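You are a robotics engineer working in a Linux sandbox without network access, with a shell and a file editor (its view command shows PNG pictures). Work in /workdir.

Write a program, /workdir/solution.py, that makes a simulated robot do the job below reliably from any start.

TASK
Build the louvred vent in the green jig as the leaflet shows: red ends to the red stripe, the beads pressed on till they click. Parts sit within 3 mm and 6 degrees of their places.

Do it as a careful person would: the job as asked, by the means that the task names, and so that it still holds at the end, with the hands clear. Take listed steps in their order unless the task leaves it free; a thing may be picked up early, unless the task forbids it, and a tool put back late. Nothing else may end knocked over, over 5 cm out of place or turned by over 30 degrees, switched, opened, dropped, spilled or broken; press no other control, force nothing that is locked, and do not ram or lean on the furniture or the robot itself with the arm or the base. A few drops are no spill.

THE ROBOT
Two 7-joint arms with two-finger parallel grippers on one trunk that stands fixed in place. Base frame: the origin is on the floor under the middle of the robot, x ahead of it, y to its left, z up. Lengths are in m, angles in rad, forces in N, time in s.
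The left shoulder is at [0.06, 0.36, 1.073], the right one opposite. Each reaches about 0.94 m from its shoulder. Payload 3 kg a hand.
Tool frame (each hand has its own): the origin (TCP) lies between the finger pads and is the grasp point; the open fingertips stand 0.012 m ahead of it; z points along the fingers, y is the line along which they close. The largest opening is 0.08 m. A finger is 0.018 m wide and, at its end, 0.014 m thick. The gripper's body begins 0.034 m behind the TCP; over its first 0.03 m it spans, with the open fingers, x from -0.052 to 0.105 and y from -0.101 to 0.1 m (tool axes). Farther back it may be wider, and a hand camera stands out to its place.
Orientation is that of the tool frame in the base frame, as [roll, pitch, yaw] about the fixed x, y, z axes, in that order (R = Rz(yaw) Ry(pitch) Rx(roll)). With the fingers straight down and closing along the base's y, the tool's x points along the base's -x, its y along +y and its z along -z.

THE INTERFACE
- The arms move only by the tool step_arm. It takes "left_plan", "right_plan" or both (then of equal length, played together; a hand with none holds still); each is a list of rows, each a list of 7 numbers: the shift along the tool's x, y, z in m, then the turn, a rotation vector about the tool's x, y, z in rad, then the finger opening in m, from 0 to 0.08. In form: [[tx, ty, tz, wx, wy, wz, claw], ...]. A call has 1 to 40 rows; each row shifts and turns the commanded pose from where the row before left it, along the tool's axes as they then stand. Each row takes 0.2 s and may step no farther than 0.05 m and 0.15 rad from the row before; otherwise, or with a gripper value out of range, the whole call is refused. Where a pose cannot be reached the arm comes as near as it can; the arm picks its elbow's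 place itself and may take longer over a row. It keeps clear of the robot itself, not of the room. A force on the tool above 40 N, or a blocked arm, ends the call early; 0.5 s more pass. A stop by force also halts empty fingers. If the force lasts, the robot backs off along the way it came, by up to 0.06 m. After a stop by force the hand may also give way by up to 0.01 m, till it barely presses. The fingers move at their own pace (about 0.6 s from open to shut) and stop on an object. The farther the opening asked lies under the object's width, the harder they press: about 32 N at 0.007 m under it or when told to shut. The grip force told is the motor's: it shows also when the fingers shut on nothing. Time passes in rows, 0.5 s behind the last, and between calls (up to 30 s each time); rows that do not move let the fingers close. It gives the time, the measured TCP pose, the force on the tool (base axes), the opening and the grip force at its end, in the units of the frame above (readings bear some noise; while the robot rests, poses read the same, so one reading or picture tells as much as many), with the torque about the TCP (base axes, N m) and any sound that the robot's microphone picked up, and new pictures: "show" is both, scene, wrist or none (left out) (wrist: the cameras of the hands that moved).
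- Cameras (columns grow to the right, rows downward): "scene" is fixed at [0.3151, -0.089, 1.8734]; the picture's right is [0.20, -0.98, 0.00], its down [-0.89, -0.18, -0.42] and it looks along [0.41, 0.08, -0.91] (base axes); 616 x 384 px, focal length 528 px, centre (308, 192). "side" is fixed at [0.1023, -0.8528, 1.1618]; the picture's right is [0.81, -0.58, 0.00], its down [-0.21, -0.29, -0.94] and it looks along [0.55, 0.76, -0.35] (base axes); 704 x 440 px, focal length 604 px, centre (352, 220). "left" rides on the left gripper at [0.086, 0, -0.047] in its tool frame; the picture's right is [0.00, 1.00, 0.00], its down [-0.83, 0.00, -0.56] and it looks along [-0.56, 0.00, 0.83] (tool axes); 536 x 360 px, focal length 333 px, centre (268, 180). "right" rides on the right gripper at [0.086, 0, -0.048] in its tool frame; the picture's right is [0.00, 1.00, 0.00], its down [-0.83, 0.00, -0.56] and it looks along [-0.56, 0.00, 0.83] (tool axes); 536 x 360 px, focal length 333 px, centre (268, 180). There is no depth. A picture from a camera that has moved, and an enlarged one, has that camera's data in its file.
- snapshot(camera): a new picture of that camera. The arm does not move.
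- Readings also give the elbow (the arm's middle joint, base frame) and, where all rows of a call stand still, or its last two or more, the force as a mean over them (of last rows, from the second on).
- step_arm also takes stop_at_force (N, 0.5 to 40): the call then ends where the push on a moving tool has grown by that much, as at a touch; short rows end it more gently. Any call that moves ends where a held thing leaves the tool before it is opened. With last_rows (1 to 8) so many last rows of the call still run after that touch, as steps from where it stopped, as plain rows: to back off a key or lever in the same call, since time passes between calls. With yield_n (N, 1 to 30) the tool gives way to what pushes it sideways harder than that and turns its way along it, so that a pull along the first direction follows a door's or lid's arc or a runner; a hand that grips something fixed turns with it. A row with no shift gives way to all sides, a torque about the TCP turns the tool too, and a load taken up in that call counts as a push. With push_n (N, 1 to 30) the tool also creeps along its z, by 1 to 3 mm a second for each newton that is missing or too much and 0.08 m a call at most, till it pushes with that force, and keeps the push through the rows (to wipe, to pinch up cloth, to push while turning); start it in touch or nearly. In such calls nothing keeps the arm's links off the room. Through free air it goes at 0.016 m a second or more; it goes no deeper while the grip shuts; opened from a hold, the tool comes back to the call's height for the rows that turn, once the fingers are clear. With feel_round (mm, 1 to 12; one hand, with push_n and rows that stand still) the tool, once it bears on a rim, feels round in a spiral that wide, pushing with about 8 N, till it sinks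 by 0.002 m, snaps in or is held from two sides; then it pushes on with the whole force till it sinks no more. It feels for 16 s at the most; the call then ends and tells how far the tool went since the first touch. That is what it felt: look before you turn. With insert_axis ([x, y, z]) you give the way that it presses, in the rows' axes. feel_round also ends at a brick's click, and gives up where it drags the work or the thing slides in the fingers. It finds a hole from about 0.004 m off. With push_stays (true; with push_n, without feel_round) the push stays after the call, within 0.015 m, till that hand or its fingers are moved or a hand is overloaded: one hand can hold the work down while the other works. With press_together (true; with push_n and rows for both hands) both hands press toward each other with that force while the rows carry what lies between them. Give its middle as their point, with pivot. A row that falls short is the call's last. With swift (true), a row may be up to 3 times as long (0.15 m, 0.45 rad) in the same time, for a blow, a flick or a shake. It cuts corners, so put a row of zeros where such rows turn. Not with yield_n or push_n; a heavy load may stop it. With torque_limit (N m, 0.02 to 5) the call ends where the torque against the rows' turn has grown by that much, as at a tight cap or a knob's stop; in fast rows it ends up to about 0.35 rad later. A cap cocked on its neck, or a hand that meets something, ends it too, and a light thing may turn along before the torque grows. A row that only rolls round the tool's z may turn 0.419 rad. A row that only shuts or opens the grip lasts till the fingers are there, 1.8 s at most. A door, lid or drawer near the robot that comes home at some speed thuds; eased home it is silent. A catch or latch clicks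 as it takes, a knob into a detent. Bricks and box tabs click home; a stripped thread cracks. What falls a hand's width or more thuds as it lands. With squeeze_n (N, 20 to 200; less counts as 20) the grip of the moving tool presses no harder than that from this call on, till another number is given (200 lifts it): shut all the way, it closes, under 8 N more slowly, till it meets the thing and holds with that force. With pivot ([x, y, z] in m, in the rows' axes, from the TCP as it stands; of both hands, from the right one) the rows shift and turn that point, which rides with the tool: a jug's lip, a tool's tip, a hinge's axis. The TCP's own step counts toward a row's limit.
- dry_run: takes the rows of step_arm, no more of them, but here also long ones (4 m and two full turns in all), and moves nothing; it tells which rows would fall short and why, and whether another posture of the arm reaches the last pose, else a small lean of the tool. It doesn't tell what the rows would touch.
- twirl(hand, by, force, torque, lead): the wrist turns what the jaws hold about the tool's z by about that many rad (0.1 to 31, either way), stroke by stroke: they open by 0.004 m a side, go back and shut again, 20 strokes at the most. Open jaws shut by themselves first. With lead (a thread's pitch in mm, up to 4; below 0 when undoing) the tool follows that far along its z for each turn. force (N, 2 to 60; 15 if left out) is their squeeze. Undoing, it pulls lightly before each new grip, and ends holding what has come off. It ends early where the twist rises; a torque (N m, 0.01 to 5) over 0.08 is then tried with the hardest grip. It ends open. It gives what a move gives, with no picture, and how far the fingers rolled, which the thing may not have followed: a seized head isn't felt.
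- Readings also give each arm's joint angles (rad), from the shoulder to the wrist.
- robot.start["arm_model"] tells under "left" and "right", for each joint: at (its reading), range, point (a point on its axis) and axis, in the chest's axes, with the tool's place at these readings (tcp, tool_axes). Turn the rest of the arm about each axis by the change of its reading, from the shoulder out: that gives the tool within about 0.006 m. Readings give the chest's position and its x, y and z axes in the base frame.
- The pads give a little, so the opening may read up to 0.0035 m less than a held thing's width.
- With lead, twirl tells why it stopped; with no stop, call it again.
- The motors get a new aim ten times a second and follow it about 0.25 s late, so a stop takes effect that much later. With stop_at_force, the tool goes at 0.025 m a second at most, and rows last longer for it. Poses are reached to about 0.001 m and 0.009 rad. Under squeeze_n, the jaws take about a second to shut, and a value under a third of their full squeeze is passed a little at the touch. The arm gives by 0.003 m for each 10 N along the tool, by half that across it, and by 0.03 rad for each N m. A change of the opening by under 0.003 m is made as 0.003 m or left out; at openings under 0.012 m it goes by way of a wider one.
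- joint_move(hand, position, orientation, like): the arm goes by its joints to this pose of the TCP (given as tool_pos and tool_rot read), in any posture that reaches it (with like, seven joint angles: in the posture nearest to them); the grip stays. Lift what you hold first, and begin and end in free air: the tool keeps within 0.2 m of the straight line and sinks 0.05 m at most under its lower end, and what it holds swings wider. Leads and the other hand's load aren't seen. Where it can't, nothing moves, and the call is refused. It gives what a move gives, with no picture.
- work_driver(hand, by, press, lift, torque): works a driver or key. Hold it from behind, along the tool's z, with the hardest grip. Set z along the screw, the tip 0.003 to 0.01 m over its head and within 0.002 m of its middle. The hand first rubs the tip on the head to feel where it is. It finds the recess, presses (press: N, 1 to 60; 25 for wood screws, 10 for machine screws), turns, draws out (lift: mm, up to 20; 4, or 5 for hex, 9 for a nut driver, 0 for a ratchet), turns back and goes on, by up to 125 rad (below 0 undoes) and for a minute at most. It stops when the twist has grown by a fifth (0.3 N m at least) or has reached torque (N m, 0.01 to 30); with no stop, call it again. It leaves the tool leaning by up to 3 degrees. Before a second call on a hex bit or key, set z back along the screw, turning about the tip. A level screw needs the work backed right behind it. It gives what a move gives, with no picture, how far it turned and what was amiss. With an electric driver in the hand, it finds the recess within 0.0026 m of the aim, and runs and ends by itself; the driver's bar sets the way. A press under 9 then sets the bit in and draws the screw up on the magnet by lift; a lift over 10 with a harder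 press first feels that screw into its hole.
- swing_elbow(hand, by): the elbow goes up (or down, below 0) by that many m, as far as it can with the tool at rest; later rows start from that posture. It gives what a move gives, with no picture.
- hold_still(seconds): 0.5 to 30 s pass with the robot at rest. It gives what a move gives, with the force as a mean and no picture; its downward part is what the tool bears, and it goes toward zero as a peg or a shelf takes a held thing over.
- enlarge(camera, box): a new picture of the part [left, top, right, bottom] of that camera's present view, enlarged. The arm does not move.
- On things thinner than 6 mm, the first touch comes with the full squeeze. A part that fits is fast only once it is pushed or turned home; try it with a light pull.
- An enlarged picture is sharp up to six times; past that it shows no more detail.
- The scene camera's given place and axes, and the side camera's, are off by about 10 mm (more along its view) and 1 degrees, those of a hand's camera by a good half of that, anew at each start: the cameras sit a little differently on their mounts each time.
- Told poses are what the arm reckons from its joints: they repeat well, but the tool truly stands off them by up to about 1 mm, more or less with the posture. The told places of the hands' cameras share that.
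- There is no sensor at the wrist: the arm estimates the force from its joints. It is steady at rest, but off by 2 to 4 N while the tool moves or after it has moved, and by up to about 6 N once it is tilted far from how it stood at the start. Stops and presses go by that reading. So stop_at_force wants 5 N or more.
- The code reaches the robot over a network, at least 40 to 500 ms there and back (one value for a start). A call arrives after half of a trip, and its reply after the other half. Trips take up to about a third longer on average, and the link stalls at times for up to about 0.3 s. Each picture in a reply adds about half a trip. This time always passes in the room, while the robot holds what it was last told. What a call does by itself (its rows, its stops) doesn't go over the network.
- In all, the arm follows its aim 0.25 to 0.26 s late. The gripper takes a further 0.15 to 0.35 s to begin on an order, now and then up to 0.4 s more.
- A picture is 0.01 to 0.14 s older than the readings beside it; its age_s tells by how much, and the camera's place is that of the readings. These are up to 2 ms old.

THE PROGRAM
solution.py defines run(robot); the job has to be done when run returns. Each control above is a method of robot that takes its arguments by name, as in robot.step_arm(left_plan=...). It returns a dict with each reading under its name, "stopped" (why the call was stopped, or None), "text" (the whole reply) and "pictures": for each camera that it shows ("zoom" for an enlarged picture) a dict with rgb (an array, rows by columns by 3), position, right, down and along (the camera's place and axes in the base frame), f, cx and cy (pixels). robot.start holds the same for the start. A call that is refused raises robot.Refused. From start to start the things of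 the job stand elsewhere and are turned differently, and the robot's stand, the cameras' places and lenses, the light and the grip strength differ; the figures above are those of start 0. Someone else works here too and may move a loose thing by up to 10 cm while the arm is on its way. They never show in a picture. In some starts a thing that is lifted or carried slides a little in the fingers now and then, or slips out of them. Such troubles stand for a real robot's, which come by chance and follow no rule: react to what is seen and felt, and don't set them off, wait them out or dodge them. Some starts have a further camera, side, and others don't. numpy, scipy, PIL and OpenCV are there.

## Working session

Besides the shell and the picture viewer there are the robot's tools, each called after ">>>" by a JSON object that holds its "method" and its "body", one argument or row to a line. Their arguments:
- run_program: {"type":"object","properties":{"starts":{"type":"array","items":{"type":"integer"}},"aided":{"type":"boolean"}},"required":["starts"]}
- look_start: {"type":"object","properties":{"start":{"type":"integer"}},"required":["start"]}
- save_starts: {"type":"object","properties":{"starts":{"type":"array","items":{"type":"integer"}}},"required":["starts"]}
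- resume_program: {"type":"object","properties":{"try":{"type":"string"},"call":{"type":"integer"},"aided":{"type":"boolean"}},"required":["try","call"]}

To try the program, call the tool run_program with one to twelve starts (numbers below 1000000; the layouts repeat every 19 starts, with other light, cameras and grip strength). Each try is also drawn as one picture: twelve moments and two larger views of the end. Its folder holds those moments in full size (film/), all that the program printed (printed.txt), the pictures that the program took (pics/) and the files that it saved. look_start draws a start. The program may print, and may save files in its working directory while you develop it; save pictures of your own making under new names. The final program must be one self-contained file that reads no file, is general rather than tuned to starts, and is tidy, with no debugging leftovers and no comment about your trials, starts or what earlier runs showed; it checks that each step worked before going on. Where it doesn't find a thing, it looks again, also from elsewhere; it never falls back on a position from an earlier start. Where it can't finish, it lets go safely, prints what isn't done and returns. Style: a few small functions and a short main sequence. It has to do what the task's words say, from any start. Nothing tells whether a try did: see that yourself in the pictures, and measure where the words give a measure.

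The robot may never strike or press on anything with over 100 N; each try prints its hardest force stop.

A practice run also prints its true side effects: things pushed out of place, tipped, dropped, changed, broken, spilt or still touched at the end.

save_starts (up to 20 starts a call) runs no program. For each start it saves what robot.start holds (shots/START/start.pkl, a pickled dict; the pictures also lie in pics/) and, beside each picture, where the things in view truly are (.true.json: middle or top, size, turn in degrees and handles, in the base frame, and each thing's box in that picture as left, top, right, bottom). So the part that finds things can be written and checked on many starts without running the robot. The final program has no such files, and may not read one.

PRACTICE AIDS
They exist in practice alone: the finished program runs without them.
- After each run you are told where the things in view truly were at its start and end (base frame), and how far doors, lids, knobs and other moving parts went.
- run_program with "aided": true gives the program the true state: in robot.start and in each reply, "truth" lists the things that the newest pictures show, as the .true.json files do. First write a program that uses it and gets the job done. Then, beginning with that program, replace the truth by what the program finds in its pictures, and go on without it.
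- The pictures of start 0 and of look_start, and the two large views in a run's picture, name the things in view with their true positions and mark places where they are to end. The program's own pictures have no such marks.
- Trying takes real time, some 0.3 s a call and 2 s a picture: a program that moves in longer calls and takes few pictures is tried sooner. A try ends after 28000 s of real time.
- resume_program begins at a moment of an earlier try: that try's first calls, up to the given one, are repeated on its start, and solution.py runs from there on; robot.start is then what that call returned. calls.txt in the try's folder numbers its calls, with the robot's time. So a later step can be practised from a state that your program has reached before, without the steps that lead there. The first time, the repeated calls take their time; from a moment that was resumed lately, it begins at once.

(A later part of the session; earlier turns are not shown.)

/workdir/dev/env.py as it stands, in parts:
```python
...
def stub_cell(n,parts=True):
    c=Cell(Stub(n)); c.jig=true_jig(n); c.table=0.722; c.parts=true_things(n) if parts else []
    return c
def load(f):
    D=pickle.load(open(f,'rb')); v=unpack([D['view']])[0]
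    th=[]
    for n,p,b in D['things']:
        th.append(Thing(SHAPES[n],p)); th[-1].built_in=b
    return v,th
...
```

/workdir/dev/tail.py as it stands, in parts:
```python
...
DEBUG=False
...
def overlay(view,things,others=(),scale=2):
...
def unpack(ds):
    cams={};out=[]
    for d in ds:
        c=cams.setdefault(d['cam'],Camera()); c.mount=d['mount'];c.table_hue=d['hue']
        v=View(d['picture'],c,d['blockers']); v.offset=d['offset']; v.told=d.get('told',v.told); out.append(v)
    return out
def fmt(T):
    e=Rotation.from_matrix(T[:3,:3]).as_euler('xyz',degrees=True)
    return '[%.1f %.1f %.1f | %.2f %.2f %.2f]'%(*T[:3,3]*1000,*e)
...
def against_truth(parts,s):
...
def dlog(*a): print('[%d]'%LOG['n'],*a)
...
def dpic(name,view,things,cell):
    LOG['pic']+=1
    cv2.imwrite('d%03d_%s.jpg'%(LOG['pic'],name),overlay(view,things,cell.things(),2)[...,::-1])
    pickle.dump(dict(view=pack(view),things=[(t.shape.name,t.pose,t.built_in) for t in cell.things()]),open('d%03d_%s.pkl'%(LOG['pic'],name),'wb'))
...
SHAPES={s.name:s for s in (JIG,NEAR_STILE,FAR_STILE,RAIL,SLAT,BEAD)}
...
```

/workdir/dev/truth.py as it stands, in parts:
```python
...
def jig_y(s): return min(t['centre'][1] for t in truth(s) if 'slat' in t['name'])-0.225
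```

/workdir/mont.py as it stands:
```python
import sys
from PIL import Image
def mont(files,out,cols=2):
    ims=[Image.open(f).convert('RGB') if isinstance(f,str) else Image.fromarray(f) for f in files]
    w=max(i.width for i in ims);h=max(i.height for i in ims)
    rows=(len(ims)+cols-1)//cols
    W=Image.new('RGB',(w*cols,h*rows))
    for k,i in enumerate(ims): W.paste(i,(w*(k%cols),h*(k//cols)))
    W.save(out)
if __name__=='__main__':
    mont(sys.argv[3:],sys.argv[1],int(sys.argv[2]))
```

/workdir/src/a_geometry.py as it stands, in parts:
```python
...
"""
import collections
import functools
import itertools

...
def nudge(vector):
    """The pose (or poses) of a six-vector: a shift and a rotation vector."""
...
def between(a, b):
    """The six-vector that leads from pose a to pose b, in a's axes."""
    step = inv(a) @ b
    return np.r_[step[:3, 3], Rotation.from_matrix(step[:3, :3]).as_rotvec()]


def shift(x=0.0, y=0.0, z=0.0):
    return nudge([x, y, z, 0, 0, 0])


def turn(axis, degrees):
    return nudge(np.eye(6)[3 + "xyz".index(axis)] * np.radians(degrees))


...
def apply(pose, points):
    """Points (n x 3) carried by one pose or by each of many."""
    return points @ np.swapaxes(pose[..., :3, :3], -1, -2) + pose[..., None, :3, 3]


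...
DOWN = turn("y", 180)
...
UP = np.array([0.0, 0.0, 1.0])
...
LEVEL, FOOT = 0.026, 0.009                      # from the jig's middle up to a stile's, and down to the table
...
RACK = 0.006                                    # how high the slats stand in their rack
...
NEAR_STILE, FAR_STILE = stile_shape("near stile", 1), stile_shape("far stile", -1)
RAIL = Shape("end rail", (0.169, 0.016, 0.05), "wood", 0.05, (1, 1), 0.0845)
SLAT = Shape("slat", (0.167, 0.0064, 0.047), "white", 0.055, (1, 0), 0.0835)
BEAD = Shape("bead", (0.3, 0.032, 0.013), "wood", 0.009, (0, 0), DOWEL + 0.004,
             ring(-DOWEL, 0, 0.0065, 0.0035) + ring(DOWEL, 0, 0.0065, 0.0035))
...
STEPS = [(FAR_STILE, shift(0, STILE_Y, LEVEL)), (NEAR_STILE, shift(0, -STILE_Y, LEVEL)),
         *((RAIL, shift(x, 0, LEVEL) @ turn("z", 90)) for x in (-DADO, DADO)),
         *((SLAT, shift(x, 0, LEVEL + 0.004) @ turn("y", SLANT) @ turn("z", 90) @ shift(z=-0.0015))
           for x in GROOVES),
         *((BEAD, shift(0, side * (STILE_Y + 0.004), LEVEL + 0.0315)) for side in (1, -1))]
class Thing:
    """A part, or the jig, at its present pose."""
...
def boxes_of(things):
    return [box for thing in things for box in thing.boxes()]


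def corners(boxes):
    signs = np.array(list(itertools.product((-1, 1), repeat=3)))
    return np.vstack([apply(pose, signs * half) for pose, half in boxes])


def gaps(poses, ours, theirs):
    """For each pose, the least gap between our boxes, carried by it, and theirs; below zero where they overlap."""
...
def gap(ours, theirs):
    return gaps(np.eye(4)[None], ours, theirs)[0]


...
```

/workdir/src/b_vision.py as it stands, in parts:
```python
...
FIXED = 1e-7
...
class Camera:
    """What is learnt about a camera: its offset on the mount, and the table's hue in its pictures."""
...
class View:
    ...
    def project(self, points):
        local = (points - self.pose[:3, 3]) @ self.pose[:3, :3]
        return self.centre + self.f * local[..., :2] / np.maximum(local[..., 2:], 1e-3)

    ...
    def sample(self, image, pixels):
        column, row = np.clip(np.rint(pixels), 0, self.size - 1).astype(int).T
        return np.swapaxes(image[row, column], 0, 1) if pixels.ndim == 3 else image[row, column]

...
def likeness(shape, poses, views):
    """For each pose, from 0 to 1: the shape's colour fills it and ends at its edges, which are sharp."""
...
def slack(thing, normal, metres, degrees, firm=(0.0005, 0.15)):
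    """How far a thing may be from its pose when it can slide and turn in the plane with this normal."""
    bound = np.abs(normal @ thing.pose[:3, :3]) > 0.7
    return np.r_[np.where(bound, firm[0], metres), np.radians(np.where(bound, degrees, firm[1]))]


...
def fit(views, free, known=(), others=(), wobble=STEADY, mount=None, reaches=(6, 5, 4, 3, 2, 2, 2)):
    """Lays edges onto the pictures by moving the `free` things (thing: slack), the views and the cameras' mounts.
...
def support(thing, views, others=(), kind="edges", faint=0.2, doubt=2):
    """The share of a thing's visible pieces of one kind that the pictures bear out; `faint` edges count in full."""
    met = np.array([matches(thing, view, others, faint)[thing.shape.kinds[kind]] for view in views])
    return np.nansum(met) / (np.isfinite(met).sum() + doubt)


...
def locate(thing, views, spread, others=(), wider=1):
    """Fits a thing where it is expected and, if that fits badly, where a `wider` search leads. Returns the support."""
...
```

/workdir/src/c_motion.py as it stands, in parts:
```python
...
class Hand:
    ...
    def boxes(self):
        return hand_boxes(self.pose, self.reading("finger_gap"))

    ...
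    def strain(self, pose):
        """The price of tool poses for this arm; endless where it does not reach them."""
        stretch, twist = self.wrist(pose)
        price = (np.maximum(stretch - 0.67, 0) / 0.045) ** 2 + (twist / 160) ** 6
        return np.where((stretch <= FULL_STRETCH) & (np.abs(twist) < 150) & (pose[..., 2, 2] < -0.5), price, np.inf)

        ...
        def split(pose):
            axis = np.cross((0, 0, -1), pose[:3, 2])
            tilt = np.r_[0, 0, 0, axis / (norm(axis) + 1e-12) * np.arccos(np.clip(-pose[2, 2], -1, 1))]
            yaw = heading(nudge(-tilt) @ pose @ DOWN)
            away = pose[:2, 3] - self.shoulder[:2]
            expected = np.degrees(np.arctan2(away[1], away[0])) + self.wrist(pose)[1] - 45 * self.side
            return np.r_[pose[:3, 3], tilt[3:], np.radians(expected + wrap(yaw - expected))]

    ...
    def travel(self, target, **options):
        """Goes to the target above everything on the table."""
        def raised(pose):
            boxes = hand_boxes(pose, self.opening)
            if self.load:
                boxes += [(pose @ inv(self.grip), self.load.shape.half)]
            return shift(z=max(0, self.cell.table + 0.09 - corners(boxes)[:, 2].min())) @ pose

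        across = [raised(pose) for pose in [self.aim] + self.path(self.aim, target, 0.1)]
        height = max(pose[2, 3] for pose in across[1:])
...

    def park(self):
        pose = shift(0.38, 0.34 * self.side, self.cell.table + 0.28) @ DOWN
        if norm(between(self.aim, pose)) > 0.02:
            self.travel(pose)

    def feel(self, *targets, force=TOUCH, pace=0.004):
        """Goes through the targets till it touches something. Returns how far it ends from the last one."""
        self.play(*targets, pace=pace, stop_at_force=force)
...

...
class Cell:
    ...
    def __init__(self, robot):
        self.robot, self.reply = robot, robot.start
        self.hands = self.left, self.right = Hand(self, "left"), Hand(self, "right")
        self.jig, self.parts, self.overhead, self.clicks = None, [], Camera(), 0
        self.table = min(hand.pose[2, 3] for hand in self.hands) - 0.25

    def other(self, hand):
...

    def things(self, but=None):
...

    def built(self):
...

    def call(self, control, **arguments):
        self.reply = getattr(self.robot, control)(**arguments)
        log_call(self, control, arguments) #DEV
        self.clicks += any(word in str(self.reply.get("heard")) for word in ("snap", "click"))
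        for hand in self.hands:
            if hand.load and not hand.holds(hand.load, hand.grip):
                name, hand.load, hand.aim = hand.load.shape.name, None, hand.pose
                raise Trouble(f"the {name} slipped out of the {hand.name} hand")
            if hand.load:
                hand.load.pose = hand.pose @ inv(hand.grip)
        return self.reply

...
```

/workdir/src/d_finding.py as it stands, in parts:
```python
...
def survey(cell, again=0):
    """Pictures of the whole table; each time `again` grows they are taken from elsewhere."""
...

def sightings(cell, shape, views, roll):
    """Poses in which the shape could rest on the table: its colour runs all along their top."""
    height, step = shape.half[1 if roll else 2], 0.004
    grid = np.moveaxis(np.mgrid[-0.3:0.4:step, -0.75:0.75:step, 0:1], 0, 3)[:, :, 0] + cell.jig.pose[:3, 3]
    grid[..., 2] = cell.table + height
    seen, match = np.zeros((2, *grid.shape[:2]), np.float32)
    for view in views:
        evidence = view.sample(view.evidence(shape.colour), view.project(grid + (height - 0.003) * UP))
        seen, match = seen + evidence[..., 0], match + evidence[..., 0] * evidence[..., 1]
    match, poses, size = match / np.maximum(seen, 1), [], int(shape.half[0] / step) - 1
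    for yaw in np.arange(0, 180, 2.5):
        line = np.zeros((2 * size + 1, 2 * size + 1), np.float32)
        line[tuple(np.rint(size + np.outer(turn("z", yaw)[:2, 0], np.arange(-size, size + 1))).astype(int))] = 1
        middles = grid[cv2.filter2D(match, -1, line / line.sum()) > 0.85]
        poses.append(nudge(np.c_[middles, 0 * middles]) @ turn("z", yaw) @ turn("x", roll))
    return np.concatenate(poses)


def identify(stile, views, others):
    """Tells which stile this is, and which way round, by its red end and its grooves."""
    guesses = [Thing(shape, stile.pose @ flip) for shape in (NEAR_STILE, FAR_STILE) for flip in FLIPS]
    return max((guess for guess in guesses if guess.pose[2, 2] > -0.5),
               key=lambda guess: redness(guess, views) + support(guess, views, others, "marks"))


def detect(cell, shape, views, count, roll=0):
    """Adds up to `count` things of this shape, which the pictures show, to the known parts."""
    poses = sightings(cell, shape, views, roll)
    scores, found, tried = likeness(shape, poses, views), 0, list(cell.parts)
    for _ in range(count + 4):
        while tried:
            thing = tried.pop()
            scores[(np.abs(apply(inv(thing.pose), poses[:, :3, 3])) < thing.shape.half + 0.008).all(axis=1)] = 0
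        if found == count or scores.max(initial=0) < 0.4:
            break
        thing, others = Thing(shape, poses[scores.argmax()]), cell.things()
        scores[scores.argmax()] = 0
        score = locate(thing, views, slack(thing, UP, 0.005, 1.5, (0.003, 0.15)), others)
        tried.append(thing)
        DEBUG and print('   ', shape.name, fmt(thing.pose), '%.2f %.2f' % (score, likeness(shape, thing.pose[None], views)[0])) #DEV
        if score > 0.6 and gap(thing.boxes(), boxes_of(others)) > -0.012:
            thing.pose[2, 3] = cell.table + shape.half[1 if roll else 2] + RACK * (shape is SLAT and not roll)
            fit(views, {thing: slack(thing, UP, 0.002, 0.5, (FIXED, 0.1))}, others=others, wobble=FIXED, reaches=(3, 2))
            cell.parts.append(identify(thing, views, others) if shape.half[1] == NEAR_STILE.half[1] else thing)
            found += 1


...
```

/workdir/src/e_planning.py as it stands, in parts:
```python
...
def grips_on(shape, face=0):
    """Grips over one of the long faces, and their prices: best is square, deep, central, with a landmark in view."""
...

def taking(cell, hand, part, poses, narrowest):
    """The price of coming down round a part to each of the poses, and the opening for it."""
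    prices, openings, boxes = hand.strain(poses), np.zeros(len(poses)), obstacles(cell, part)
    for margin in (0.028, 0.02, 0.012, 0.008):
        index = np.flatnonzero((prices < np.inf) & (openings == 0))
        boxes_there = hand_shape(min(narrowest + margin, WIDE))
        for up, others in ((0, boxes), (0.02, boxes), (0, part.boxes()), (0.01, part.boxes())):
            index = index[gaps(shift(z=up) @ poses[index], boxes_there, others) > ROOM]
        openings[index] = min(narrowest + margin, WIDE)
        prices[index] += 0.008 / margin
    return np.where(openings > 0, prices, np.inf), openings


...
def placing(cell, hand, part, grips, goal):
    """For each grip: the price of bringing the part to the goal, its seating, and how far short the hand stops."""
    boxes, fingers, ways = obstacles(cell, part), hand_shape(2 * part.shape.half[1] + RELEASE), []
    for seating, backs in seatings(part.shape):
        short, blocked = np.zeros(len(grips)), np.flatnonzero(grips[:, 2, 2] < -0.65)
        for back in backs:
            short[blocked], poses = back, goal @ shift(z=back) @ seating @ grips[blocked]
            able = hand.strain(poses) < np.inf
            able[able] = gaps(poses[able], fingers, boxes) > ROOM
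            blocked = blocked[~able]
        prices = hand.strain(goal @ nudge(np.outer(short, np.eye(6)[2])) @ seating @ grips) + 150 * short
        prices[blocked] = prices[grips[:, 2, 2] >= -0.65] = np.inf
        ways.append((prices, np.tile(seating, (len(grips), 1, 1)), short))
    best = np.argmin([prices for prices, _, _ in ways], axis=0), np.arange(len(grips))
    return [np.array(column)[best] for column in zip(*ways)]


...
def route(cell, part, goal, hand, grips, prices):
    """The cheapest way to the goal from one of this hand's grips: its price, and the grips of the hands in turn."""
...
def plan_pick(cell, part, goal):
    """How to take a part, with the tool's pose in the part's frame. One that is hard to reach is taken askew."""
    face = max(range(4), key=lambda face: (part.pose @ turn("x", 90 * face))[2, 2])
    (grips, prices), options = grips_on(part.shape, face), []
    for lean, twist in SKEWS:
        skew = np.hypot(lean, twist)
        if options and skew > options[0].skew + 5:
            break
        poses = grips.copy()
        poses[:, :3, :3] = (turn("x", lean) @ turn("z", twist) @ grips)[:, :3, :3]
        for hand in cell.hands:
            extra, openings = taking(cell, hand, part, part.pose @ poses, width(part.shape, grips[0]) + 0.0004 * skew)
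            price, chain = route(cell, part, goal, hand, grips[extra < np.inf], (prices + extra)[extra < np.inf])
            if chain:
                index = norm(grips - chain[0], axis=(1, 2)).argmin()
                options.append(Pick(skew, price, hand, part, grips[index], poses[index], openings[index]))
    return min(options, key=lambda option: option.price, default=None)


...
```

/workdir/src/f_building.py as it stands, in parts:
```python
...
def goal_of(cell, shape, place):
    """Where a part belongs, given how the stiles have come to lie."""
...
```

View /workdir/t_a.png

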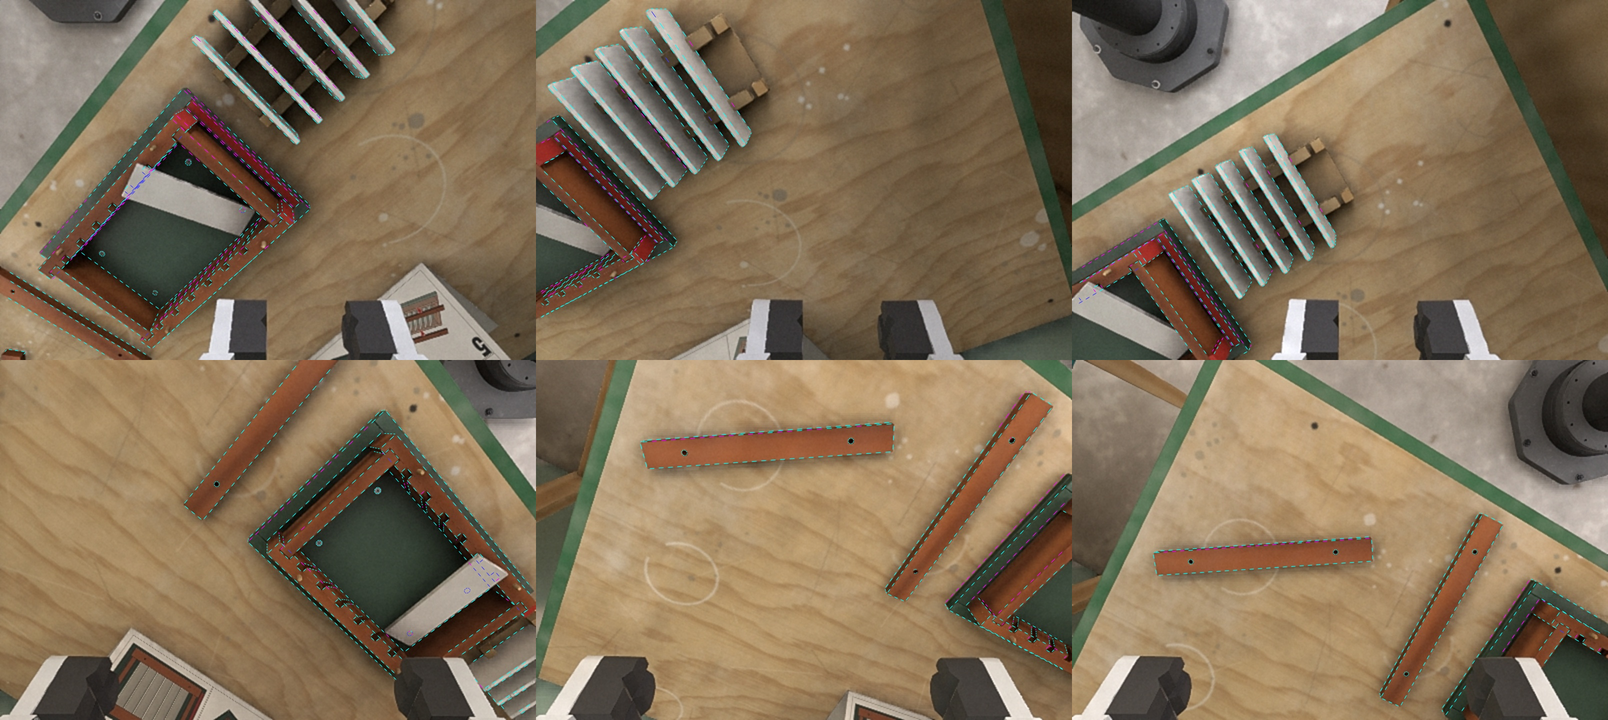

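```bash
cd /workdir; cp -r src src_020; python3 - <<'E'
import re
def sub(f,a,b,n=1):
    s=open(f).read(); assert s.count(a)>=1,(f,a); open(f,'w').write(s.replace(a,b) if n==0 else s.replace(a,b,n))
# ---- motion
f='src/c_motion.py'
sub(f,'''            return shift(z=max(0, self.cell.table + 0.09 - corners(boxes)[:, 2].min())) @ pose

''','''            return shift(z=max(0, top + 0.022 - corners(boxes)[:, 2].min())) @ pose

        resting = [part for part in self.cell.parts if all(part is not hand.load for hand in self.cell.hands)]
        top = max([self.cell.table + 0.068] + [corners(part.boxes())[:, 2].max() for part in resting])
''')
sub(f,'''    def park(self):
        pose = shift(0.38, 0.34 * self.side, self.cell.table + 0.28) @ DOWN
        if norm(between(self.aim, pose)) > 0.02:
            self.travel(pose)
''','''    def park(self, backing=0.0):
        """Goes out of the way, after `backing` straight out of where it is."""
        pose = shift(0.38, 0.34 * self.side, self.cell.table + 0.28) @ DOWN
        if norm(between(self.aim, pose)) > 0.02:
            if backing:
                self.feel(self.aim @ shift(z=-backing), force=15)
            self.travel(pose)
''')
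sub(f,'''self.jig, self.parts, self.overhead, self.clicks = None, [], Camera(), 0''','''self.jig, self.parts, self.cleared, self.overhead, self.clicks = None, [], [], Camera(), 0''')
sub(f,'''    def call(self''','''    def loose(self, shape):
        return [part for part in self.parts if part.shape is shape and not part.built_in]

    def call(self''')
# ---- planning
f='src/e_planning.py'
sub(f,'''def taking(cell, hand, part, poses, narrowest):
    """The price of coming down round a part to each of the poses, and the opening for it."""
''','''def upper_face(part):
    """Which of its long faces a part turns upward, and the way that this face looks."""
    ways = [(part.pose @ turn("x", 90 * face))[:3, 2] for face in range(4)]
    return max(enumerate(ways), key=lambda pair: pair[1][2])


def taking(cell, hand, part, poses, narrowest):
    """The price of coming down round a part to each of the poses, and the opening for it."""
''')
sub(f,'''gaps(shift(z=up) @ poses[index]''','''gaps(shift(*up * upper_face(part)[1]) @ poses[index]''')
sub(f,'''    face = max(range(4), key=lambda face: (part.pose @ turn("x", 90 * face))[2, 2])
    (grips, prices), options = grips_on(part.shape, face), []''','''    (grips, prices), options = grips_on(part.shape, upper_face(part)[0]), []''')
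sub(f,'''        prices = hand.strain(goal @ nudge(np.outer(short, np.eye(6)[2])) @ seating @ grips) + 150 * short
''','''        prices = np.maximum(hand.strain(goal @ nudge(np.outer(short, np.eye(6)[2])) @ seating @ grips),
                            hand.strain(goal @ shift(z=part.shape.entry + 0.008) @ seating @ grips)) + 150 * short
''')
E
cat > t.py <<'E'
from dev.env import *
import time
# plan all steps for all layouts with the new strain rule
for s in range(19):
    c=stub_cell(s); o=[]
    for k,(shape,place) in enumerate(STEPS):
        goal=goal_of(c,shape,place)
        loose=sorted(c.loose(shape),key=lambda p:-p.pose[1,3])
        picks=[p for p in (plan_pick(c,p,goal) for p in loose[:2]) if p]
        if not picks: o.append('NONE'); part=loose[0]
        else:
            p=min(picks,key=lambda p:p.skew); part=p.part
            pr,ch=route(c,part,goal,p.hand,p.grip[None],np.zeros(1))
            h=p.hand if len(ch)%2 else c.other(p.hand)
            sh=placing(c,h,part,ch[-1][None],goal)[2][0]
            o.append('%s%s%s%.0f'%(p.hand.name[0],'>'*(len(ch)-1),('s%.0f'%p.skew if p.skew else '')+('/%d/'%(sh*1000) if sh else ':'),p.price))
        part.pose=goal; part.built_in=True
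    print(s,jig_y(s),' '.join(o),flush=True)
E
time python3 t.py
```

```text
0 0.05000000000000002 r>:7 r:0 l:1 l:5 l:1 l:1 l/28/5 l/35/7 l/28/6 l/32/8 r:4 r:1
1 0.0 r:2 r:1 l:1 l:2 l:1 l:2 l/28/6 l/35/8 r/24/8 r/32/7 r:2 r:1
2 -0.15000000000000002 r:1 r:1 l:1 l>s10:7 l>:7 r:2 r/28/6 r/32/6 r/18/4 r/32/6 r:1 r:1
3 -0.05000000000000002 r:2 r:0 l:1 ls10:5 l:2 l:3 l/28/8 l>/32/12 r/20/5 r/32/6 r:1 r:1
4 -0.1 r:1 r:1 l:1 l:5 l/14/5 l>:7 r/28/7 r/35/7 r/18/4 r/32/6 r:1 r:1
5 -0.05000000000000002 r:1 r:1 l:1 l>s32:13 l:2 l:3 l/28/8 l>/32/12 r/20/5 r/32/6 r:1 r:1
6 -0.15000000000000002 r:0 r:0 l:1 l>s10:8 l>:7 r:2 r/28/6 r/32/6 r/18/4 r/32/6 r:1 r:1
7 -0.05000000000000002 r:2 r:1 l:2 l:3 l:2 l:3 l/28/8 l>/32/12 r/20/5 r/32/6 r:1 r:1
8 0.0 r:2 r:1 l:1 l>s10:8 l:1 l:2 l/28/6 l/35/8 r/24/8 r/32/7 r:2 r:1
9 0.0 r>:8 r:0 l:1 l:1 l:1 l:2 l/28/6 l/35/8 r/24/8 r/32/7 r:2 r:1
10 -0.05000000000000002 r:2 r:1 l:1 ls10:4 l:2 l:3 l/28/8 l>/32/12 r/20/5 r/32/6 r:1 r:1
11 -0.05000000000000002 r:2 r:2 l:5 l:3 l:2 l:3 l/28/8 l>/32/12 r/20/5 r/32/6 r:1 r:1
12 -0.05000000000000002 r:1 r:1 l:1 l:2 l:2 l:3 l/28/8 l>/32/12 r/20/5 r/32/6 r:1 r:1
13 -0.05000000000000002 r:2 r:1 l:1 ls10:6 l:2 l:3 l/28/8 l>/32/12 r/20/5 r/32/6 r:1 r:1
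14 0.0 r:2 r:0 ls30:1 ls40:3 l:1 l:2 l/28/6 l/35/8 r/24/8 r/32/7 r:2 r:1
15 -0.15000000000000002 r:1 r:0 l:1 r:6 l>:7 r:2 r/28/6 r/32/6 r/18/4 r/32/6 r:1 r:1
16 0.0 r:2 r:1 l:1 ls50:4 l:1 l:2 l/28/6 l/35/8 r/24/8 r/32/7 r:2 r:1
17 0.05000000000000002 r:5 rs10:4 l:1 l:2 l:1 l:1 l/28/5 l/35/7 l/28/6 l/32/8 r:4 r:1
18 0.05000000000000002 r>:8 r:1 l:7 l:1 l:1 l:1 l/28/5 l/35/7 l/28/6 l/32/8 r:4 r:1
real	2m24.366s
user	2m23.061s
sys	0m1.355s
```

```bash
cd /workdir; python3 - <<'E'
f='src/d_finding.py'
s=open(f).read()
i=s.index('def sightings'); j=s.index('def identify'); k=s.index('def detect')
new1='''def sightings(cell, shape, views, height, least):
    """Level poses at this height where the shape's colour runs all along it, and no farther."""
    step = 0.004
    grid = np.moveaxis(np.mgrid[-0.3:0.4:step, -0.75:0.75:step, 0:1], 0, 3)[:, :, 0] + cell.jig.pose[:3, 3]
    grid[..., 2] = cell.table + height
    seen, match = np.zeros((2, *grid.shape[:2]), np.float32)
    for view in views:
        evidence = view.sample(view.evidence(shape.colour), view.project(grid))
        seen, match = seen + evidence[..., 0], match + evidence[..., 0] * evidence[..., 1]
    match, poses, size = match / np.maximum(seen, 1), [], int(shape.half[0] / step) - 1

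    def mean_along(yaw, steps):
        line = np.zeros((2 * size + 15, 2 * size + 15), np.float32)
        line[tuple(np.rint(size + 7 + np.outer(turn("z", yaw)[:2, 0], [steps, -steps])).astype(int))] = 1
        return cv2.filter2D(match, -1, line / line.sum())

    for yaw in np.arange(0, 180, 2.5):
        middles = grid[(mean_along(yaw, np.arange(size + 1)) > least) & (mean_along(yaw, size + np.arange(4, 8)) < 0.7)]
        poses.append(nudge(np.c_[middles, 0 * middles]) @ turn("z", yaw))
    return np.concatenate(poses)


def lying(cell, shape, views, roll):
    """Poses in which the shape could rest on the table, with their scores and how far off they may be."""
    height = shape.half[1 if roll else 2]
    poses = sightings(cell, shape, views, 2 * height - 0.003, 0.85) @ shift(z=0.003 - height) @ turn("x", roll)
    return poses, likeness(shape, poses, views), slack(Thing(shape, turn("x", roll)), UP, 0.005, 1.5, (0.003, 0.15))


def tumbled(cell, shape, views):
    """The same for a part that leans on something or lies on top of it."""
    random, views = np.random.default_rng(0), [copy.copy(view) for view in views]
    for view in views:
        view.maps = {}
        view.blockers = view.blockers + boxes_of(part for part in cell.parts if part.shape.colour == shape.colour)
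    poses = np.concatenate([sightings(cell, shape, views, height, 0.65) for height in np.arange(0.01, 0.09, 0.015)])
    poses = random.permutation(np.repeat(poses, 20000 // (len(poses) + 1) + 1, axis=0))[:20000]
    for axis, reach in ((4, 0.35), (3, np.pi / 2)):
        poses = poses @ nudge(np.outer(random.uniform(-reach, reach, len(poses)), np.eye(6)[axis]))
    return poses, likeness(shape, poses, views), np.array([0.01, 0.006, 0.006, 0.35, 0.08, 0.08])


'''
new2='''def detect(cell, shape, views, roll):
    """Adds the missing parts of this shape that the pictures show: at this roll on the table, or, with none, anyhow."""
    poses, scores, spread = tumbled(cell, shape, views) if roll is None else lying(cell, shape, views, roll)
    tried = list(cell.parts)
    for _ in range(missing(cell, shape) + 4):
        while tried:
            thing = tried.pop()
            scores[(np.abs(apply(inv(thing.pose), poses[:, :3, 3])) < thing.shape.half + 0.008).all(axis=1)] = 0
        if not missing(cell, shape) or scores.max(initial=0) < 0.4:
            break
        thing, others = Thing(shape, poses[scores.argmax()]), cell.things()
        scores[scores.argmax()] = 0
        score = locate(thing, views, spread, others)
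        tried.append(thing)
        DEBUG and print('   ', shape.name, roll, len(poses), fmt(thing.pose), '%.2f %.2f' % (score, likeness(shape, thing.pose[None], views)[0]), 'gap %.1f' % (1000 * gap(thing.boxes(), boxes_of(others)))) #DEV
        if score < 0.6 or gap(thing.boxes(), boxes_of(others)) < -0.012:
            continue
        if roll is not None:
            thing.pose[2, 3] = cell.table + shape.half[1 if roll else 2] + RACK * (shape is SLAT and not roll)
            fit(views, {thing: slack(thing, UP, 0.002, 0.5, (FIXED, 0.1))}, others=others, wobble=FIXED, reaches=(3, 2))
        thing.pose = thing.pose @ turn("x", 180 * (thing.pose[2, 2] < 0))
        cell.parts.append(identify(thing, views, others) if shape.half[1] == NEAR_STILE.half[1] else thing)


def missing(cell, shape):
    """How many parts of this shape's size are not known."""
    return sum((step.half == shape.half).all() for step, _ in STEPS) - sum(
        (part.shape.half == shape.half).all() for part in cell.parts)


def take_stock(cell, again=0):
    """Finds all parts that are not built in. While one is missing it looks from other places."""
    for more in range(3):
        views = survey(cell, again + more)
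        known, cell.parts = [part for part in cell.parts if not part.built_in], cell.built()
        cell.parts += [part for part in known if support(part, views, cell.things() + known) > 0.6]
        for roll, shape in itertools.product((0, 90, None), (NEAR_STILE, BEAD, RAIL, SLAT)):
            if missing(cell, shape):
                detect(cell, shape, views, roll)
        [dpic('survey', view, cell.things(), cell) for view in views if again + more] #DEV
        dlog('parts', len(cell.parts), [(p.shape.name, fmt(p.pose)) for p in cell.parts if again and not p.built_in and p not in known]) #DEV
        if len(cell.parts) == len(STEPS):
            break
'''
s=s[:i]+new1+s[j:k]+new2
open(f,'w').write(s)
f='src/a_geometry.py'
s=open(f).read().replace('import collections\n','import collections\nimport copy\n'); open(f,'w').write(s)
E
cat > t.py <<'E'
from dev.env import *
import dev.env as env
import resource,time
env.DEBUG=True
import glob
for run,ns,s in (('020_start4',range(29,35),4),('020_start0',range(37,43),0),('020_start0',None,0)):
    if ns is None: ns=[int(f.split('/d')[1][:3]) for f in sorted(glob.glob(f'runs/{run}/d*_survey.pkl'))[-6:]]
    Ds=[pickle.load(open(f'runs/{run}/d{n:03d}_survey.pkl','rb')) for n in ns]
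    views=unpack([D['view'] for D in Ds])
    c=stub_cell(s,False)
    th=[]
    for n,p,b in Ds[0]['things']:
        th.append(Thing(SHAPES[n],p)); th[-1].built_in=b
    c.jig=th[0]; c.parts=th[1:]
    print(run,list(ns),missing(c,SLAT))
    for roll in (0,90,None):
        t=time.time()
        n=len(c.parts)
        detect(c, SLAT, views, roll)
        print(roll,len(c.parts),'%.1fs'%(time.time()-t),resource.getrusage(0).ru_maxrss/1e3)
        c.parts=c.parts[:n] if roll is not None else c.parts
    Image.fromarray(np.hstack([overlay(v,c.parts[-1:],c.things(),1) for v in views[0:4:3]])).save(f't_{s}.png')
E
python3 t.py; python3 mont.py t_a.png 1 t_4.png t_0.png
```

```text
020_start4 [29, 30, 31, 32, 33, 34] 1
    slat 0 107832 [1030.3 42.0 747.1 | -0.00 0.01 94.41] 0.59 0.67 gap 194.9
    slat 0 107832 [1103.4 128.8 749.1 | -0.01 -0.02 4.77] 0.49 0.56 gap 194.2
    slat 0 107832 [1050.5 -173.3 745.5 | 0.05 -0.03 95.24] 0.67 0.61 gap 207.4
0 12 12.8s 1875.392
    slat 90 112927 [1058.0 -46.5 726.8 | 89.99 -0.02 96.07] 0.60 0.73 gap 200.0
90 12 11.6s 1964.708
    slat None 20000 [1034.2 -49.5 729.3 | -39.49 8.82 88.04] 0.94 0.73 gap 182.1
None 12 5.3s 1964.708
020_start0 [37, 38, 39, 40, 41, 42] 0
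0 12 9.8s 1964.708
90 12 10.3s 1964.708
None 12 5.0s 1964.708
020_start0 [48, 49, 50, 51, 52, 53] 2
    slat 0 149325 [1052.6 141.6 743.2 | -0.00 -0.00 85.72] 0.44 0.62 gap 217.3
    slat 0 149325 [652.7 292.8 751.1 | -0.05 0.23 166.67] 0.55 0.68 gap -7.7
    slat 0 149325 [713.4 76.2 751.9 | 0.05 0.18 165.71] 0.46 0.63 gap -10.0
    slat 0 149325 [1073.4 116.6 745.5 | 0.04 -0.01 68.03] 0.40 0.57 gap 213.3
    slat 0 149325 [1073.6 -117.4 750.4 | -0.29 -0.17 65.68] 0.59 0.59 gap 167.1
    slat 0 149325 [1106.5 -193.2 747.4 | 0.04 0.06 176.31] 0.54 0.66 gap 153.9
0 10 18.5s 2565.884
    slat 90 146378 [1068.8 144.8 725.5 | 89.99 0.01 85.70] 0.44 0.69 gap 213.2
    slat 90 146378 [1106.1 -171.9 724.3 | 89.98 0.01 175.71] 0.55 0.68 gap 152.1
    slat 90 146378 [426.5 -365.5 725.6 | 90.00 -0.02 3.32] 0.43 0.62 gap 58.1
    slat 90 146378 [426.5 -252.1 726.1 | 90.00 0.00 2.14] 0.41 0.62 gap 58.2
    slat 90 146378 [426.9 -295.6 727.1 | 89.99 -0.01 177.79] 0.41 0.62 gap 57.9
    slat 90 146378 [427.7 267.5 724.9 | 90.00 -0.01 -0.62] 0.29 0.58 gap 58.6
90 10 17.5s 2565.884
    slat None 20000 [1062.1 -194.0 805.8 | -58.76 9.61 162.38] 0.51 0.66 gap 106.4
    slat None 20000 [1055.6 91.0 744.7 | 77.04 -12.50 94.25] 0.67 0.69 gap 200.2
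    slat None 20000 [1085.2 -185.8 775.3 | 79.82 10.42 172.81] 0.54 0.67 gap 131.8
    slat None 20000 [1020.3 124.4 802.4 | 72.04 -19.16 99.94] 0.56 0.64 gap 35.5
    slat None 20000 [1088.4 -156.9 760.6 | -49.88 9.83 155.71] 0.56 0.62 gap 108.0
    slat None 20000 [426.3 -166.5 735.6 | 82.74 10.61 1.58] 0.36 0.60 gap 82.3
None 11 7.2s 2565.884
```

View /workdir/t_a.png

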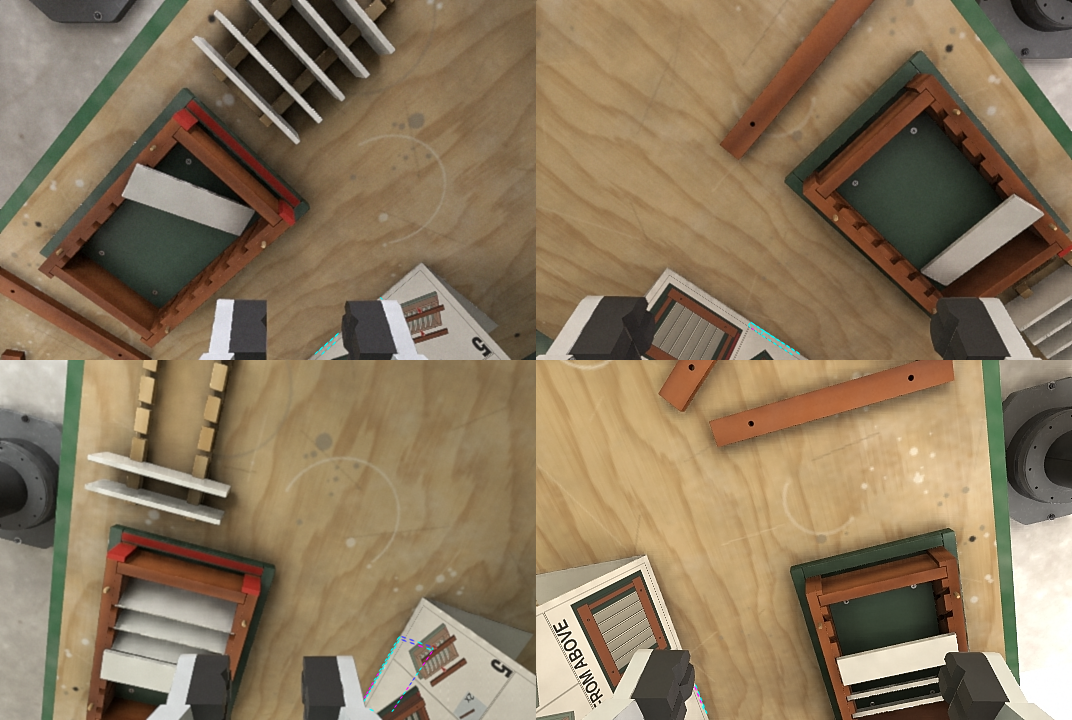

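```bash
cd /workdir; python3 - <<'E'
def sub(f,a,b,n=1):
    s=open(f).read(); assert s.count(a)>=1,(f,a); open(f,'w').write(s.replace(a,b) if n==0 else s.replace(a,b,n))
f='src/d_finding.py'
sub(f,'''    """Level poses at this height where the shape's colour runs all along it, and no farther."""''',
'''    """Level poses at this height where the shape's colour runs all along it and no farther; near a lost part, if any."""''')
sub(f,'''    match, poses, size = match / np.maximum(seen, 1), [], int(shape.half[0] / step) - 1
''','''    match, poses, size = match / np.maximum(seen, 1), [], int(shape.half[0] / step) - 1
    near = np.any([norm(grid[..., :2] - part.pose[:2, 3], axis=2) < 0.2 for part in cell.lost] or True, axis=0)
''')
sub(f,'''[steps, -steps])).astype(int))] = 1''','''steps)).astype(int))] = 1''')
sub(f,'''        middles = grid[(mean_along(yaw, np.arange(size + 1)) > least) & (mean_along(yaw, size + np.arange(4, 8)) < 0.7)]
''','''        beyond = np.maximum(*(mean_along(yaw, end * (size + np.arange(4, 8))) for end in (-1, 1)))
        middles = grid[near & (mean_along(yaw, np.arange(-size, size + 1)) > least) & (beyond < 0.75)]
''')
sub(f,'''        cell.parts += [part for part in known if support(part, views, cell.things() + known) > 0.6]
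''','''        cell.parts += [part for part in known if support(part, views, cell.things() + known) > 0.6]
        cell.lost += [part for part in known if part not in cell.parts]
''')
sub(f,'''        if len(cell.parts) == len(STEPS):
            break
''','''        if len(cell.parts) == len(STEPS):
            cell.lost = []
            break
''')
f='src/c_motion.py'
sub(f,'''self.jig, self.parts, self.cleared, self.overhead, self.clicks = None, [], [], Camera(), 0''','''self.jig, self.parts, self.lost, self.cleared = None, [], [], []
        self.overhead, self.clicks = Camera(), 0''')
s=open('t.py').read().replace("c.jig=th[0]; c.parts=th[1:]","c.jig=th[0]; c.parts=th[1:]; c.lost=[Thing(SLAT,c.jig.pose@STEPS[5][1])]").replace("('020_start0',range(37,43),0),","")
open('t.py','w').write(s)
E
python3 t.py; python3 mont.py t_a.png 1 t_4.png t_0.png
```

```text
020_start4 [29, 30, 31, 32, 33, 34] 1
    slat 0 1391 [699.5 -45.8 751.4 | 0.32 -0.15 26.54] 0.29 0.52 gap -10.6
    slat 0 1391 [699.2 -47.8 746.8 | -0.06 0.09 18.05] 0.29 0.51 gap -15.1
    slat 0 1391 [697.3 -38.4 747.5 | 0.00 -0.02 15.24] 0.21 0.48 gap -16.0
    slat 0 1391 [693.0 -21.3 758.0 | 0.07 0.14 -0.41] 0.41 0.47 gap -22.4
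0 11 2.2s 169.256
90 11 0.7s 169.256
    slat None 20000 [697.0 -27.8 764.1 | -16.18 9.97 8.75] 0.33 0.61 gap -19.5
    slat None 20000 [698.3 -29.3 765.4 | -89.83 16.12 14.56] 0.91 0.77 gap -1.2
None 12 6.5s 517.536
020_start0 [48, 49, 50, 51, 52, 53] 2
    slat 0 13147 [652.7 292.8 751.1 | -0.05 0.23 166.67] 0.55 0.68 gap -7.7
    slat 0 13147 [713.4 76.2 751.9 | 0.05 0.18 165.71] 0.46 0.63 gap -10.0
    slat 0 13147 [713.2 96.9 747.7 | 0.00 0.02 178.19] 0.63 0.53 gap -13.8
    slat 0 13147 [713.9 68.0 744.7 | 0.00 0.02 169.66] 0.32 0.58 gap -16.8
    slat 0 13147 [707.7 57.4 760.0 | -0.01 0.29 2.17] 0.52 0.58 gap -7.8
    slat 0 13147 [711.2 42.5 745.8 | 0.00 -0.04 152.47] 0.39 0.47 gap -15.8
0 10 3.3s 517.536
    slat 90 2806 [705.0 75.5 725.2 | 90.00 0.00 177.50] 0.00 0.57 gap -6.4
    slat 90 2806 [652.3 244.0 725.6 | 90.30 0.21 -0.58] 0.65 0.48 gap 1.9
    slat 90 2806 [654.1 288.9 728.5 | 90.03 0.04 0.27] 0.56 0.69 gap -4.8
90 11 1.6s 517.536
    slat None 20000 [709.0 76.6 732.9 | 72.87 13.03 167.66] 0.73 0.58 gap -33.7
    slat None 20000 [709.9 68.4 743.9 | 82.74 9.78 171.11] 0.94 0.66 gap -14.3
    slat None 20000 [720.0 58.8 803.9 | -46.28 -20.73 157.70] 0.54 0.67 gap -9.1
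    slat None 20000 [708.3 34.4 782.6 | -90.70 2.27 1.97] 0.88 0.81 gap -5.1
    slat None 20000 [710.3 40.4 776.2 | -89.96 9.29 8.80] 0.60 0.72 gap -10.5
None 12 6.6s 529.144
```

View /workdir/t_a.png

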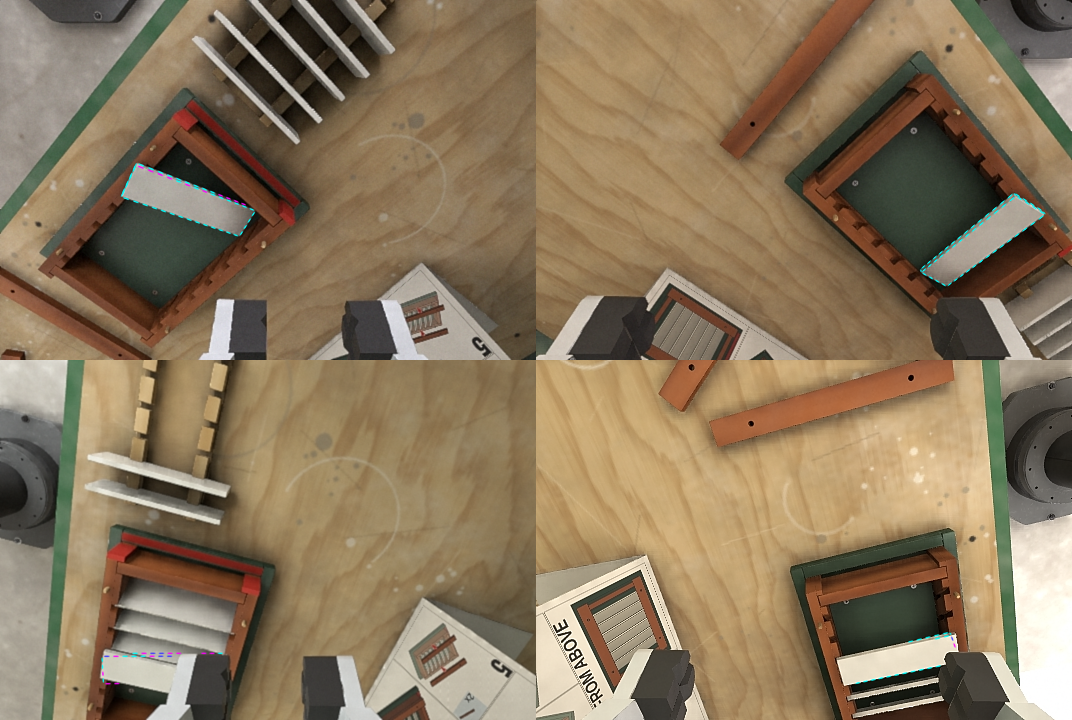

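```bash
cd /workdir; cat dev/m_survey.py; ls runs/*/*.pkl | grep -v '/d[0-9]\|state' | head -40; du -sh runs; df -h /workdir | tail -1
```

```text
def run(robot):
    cell=Cell(robot)
    find_jig(cell)
    for hand in cell.hands: calibrate(cell,hand)
    V=survey(cell)
    pickle.dump(dict(sur=[pack(v) for v in V],jig=cell.jig.pose),open('survey.pkl','wb'))
runs/004_start0/log1.pkl
runs/005_start0/log2.pkl
runs/007_start0/survey.pkl
runs/007_start2/survey.pkl
runs/008_start0/survey.pkl
runs/008_start2/survey.pkl
runs/008_start3/survey.pkl
runs/009_start1/survey.pkl
runs/009_start10/survey.pkl
runs/009_start4/survey.pkl
runs/009_start5/survey.pkl
runs/009_start6/survey.pkl
runs/009_start7/survey.pkl
runs/009_start8/survey.pkl
runs/009_start9/survey.pkl
runs/010_start1/survey.pkl
runs/010_start10/survey.pkl
runs/010_start11/survey.pkl
runs/010_start12/survey.pkl
runs/010_start13/survey.pkl
runs/010_start14/survey.pkl
runs/010_start4/survey.pkl
runs/010_start5/survey.pkl
runs/010_start6/survey.pkl
runs/010_start7/survey.pkl
runs/012_start1/x.pkl
1.2G	runs
/dev/vda        252G  2.8G   79G   4% /
```

```bash
cd /workdir; cat > t.py <<'E'
from dev.env import *
import dev.env as env
import resource,time,glob,io,contextlib
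env.DEBUG=True
for f in sorted(glob.glob('runs/010*/survey.pkl')+glob.glob('runs/008*/survey.pkl')+['runs/009_start8/survey.pkl','runs/009_start9/survey.pkl']):
    s=int(f.split('start')[1].split('/')[0]); D=pickle.load(open(f,'rb'))
    views=unpack(D['sur']); c=stub_cell(s,False); c.jig.pose=D['jig']; c.table=D['jig'][2,3]-FOOT
    b=io.StringIO(); t=time.time()
    with contextlib.redirect_stdout(b):
        for shape in (NEAR_STILE,BEAD,RAIL,SLAT): detect(c,shape,views,0)
    L=[l.split(']')[1].split() for l in b.getvalue().strip().split('\n')]
    print(s,against_truth(c.parts,s),' '.join('%s+%s'%(l[0][1:],l[1][1:]) for l in L),'%.0fs'%(time.time()-t),flush=True)
print(resource.getrusage(0).ru_maxrss/1e3)
E
python3 t.py
```

```text
Traceback (most recent call last):
  File "/workdir/t.py", line 7, in <module>
    views=unpack(D['sur']); c=stub_cell(s,False); c.jig.pose=D['jig']; c.table=D['jig'][2,3]-FOOT
                 ~^^^^^^^
KeyError: 'sur'
```

```bash
cd /workdir; sed -i "s/    views=unpack(D\['sur'\]); c=stub/    if 'sur' not in D: continue\n    views=unpack(D['sur']); c=stub/" t.py; python3 t.py
```

```text
1 (12, []) .93+.74 .89+.74 .97+.82 .99+.84 .91+.77 .96+.71 .96+.88 .80+.83 .95+.82 .95+.81 .91+.79 .94+.81 7s
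10 (12, []) .88+.78 .95+.74 .93+.84 .99+.83 .88+.76 .79+.73 .97+.88 .97+.83 .81+.81 .95+.81 .93+.80 .97+.81 8s
11 (12, []) .84+.76 .87+.71 .99+.83 .99+.85 .90+.75 .92+.72 .97+.87 .84+.83 .96+.83 .95+.82 .93+.80 .96+.80 7s
12 (12, []) .95+.80 .89+.76 .99+.86 .95+.88 .93+.73 .93+.73 .98+.87 .92+.82 .83+.83 .95+.81 .93+.79 .94+.81 7s
13 (12, []) .90+.77 .92+.72 .99+.80 .99+.81 .92+.77 .95+.79 .98+.88 .97+.84 .95+.86 .95+.82 .92+.79 .91+.82 6s
14 (12, []) .95+.77 .91+.75 .99+.84 .95+.84 .97+.80 .96+.80 .97+.88 .89+.86 .96+.83 .88+.84 .94+.79 .93+.81 7s
4 (12, []) .96+.78 .93+.76 .94+.87 .99+.80 .89+.76 .95+.76 .94+.87 .94+.85 .96+.82 .94+.82 .96+.82 .94+.81 7s
5 (12, []) .92+.76 .95+.78 .99+.84 .97+.82 .95+.80 .96+.80 .97+.88 .97+.84 .95+.82 .89+.84 .96+.81 .95+.79 6s
6 (12, []) .90+.76 .89+.73 .95+.82 .97+.86 .99+.78 .90+.73 .97+.88 .95+.85 .95+.83 .95+.83 .91+.82 .93+.82 7s
7 (12, []) .95+.75 .89+.75 .99+.81 .91+.84 .81+.71 .40+.63 .91+.67 .92+.87 .87+.82 .70+.81 .93+.81 .92+.79 .95+.80 7s
606.992
```

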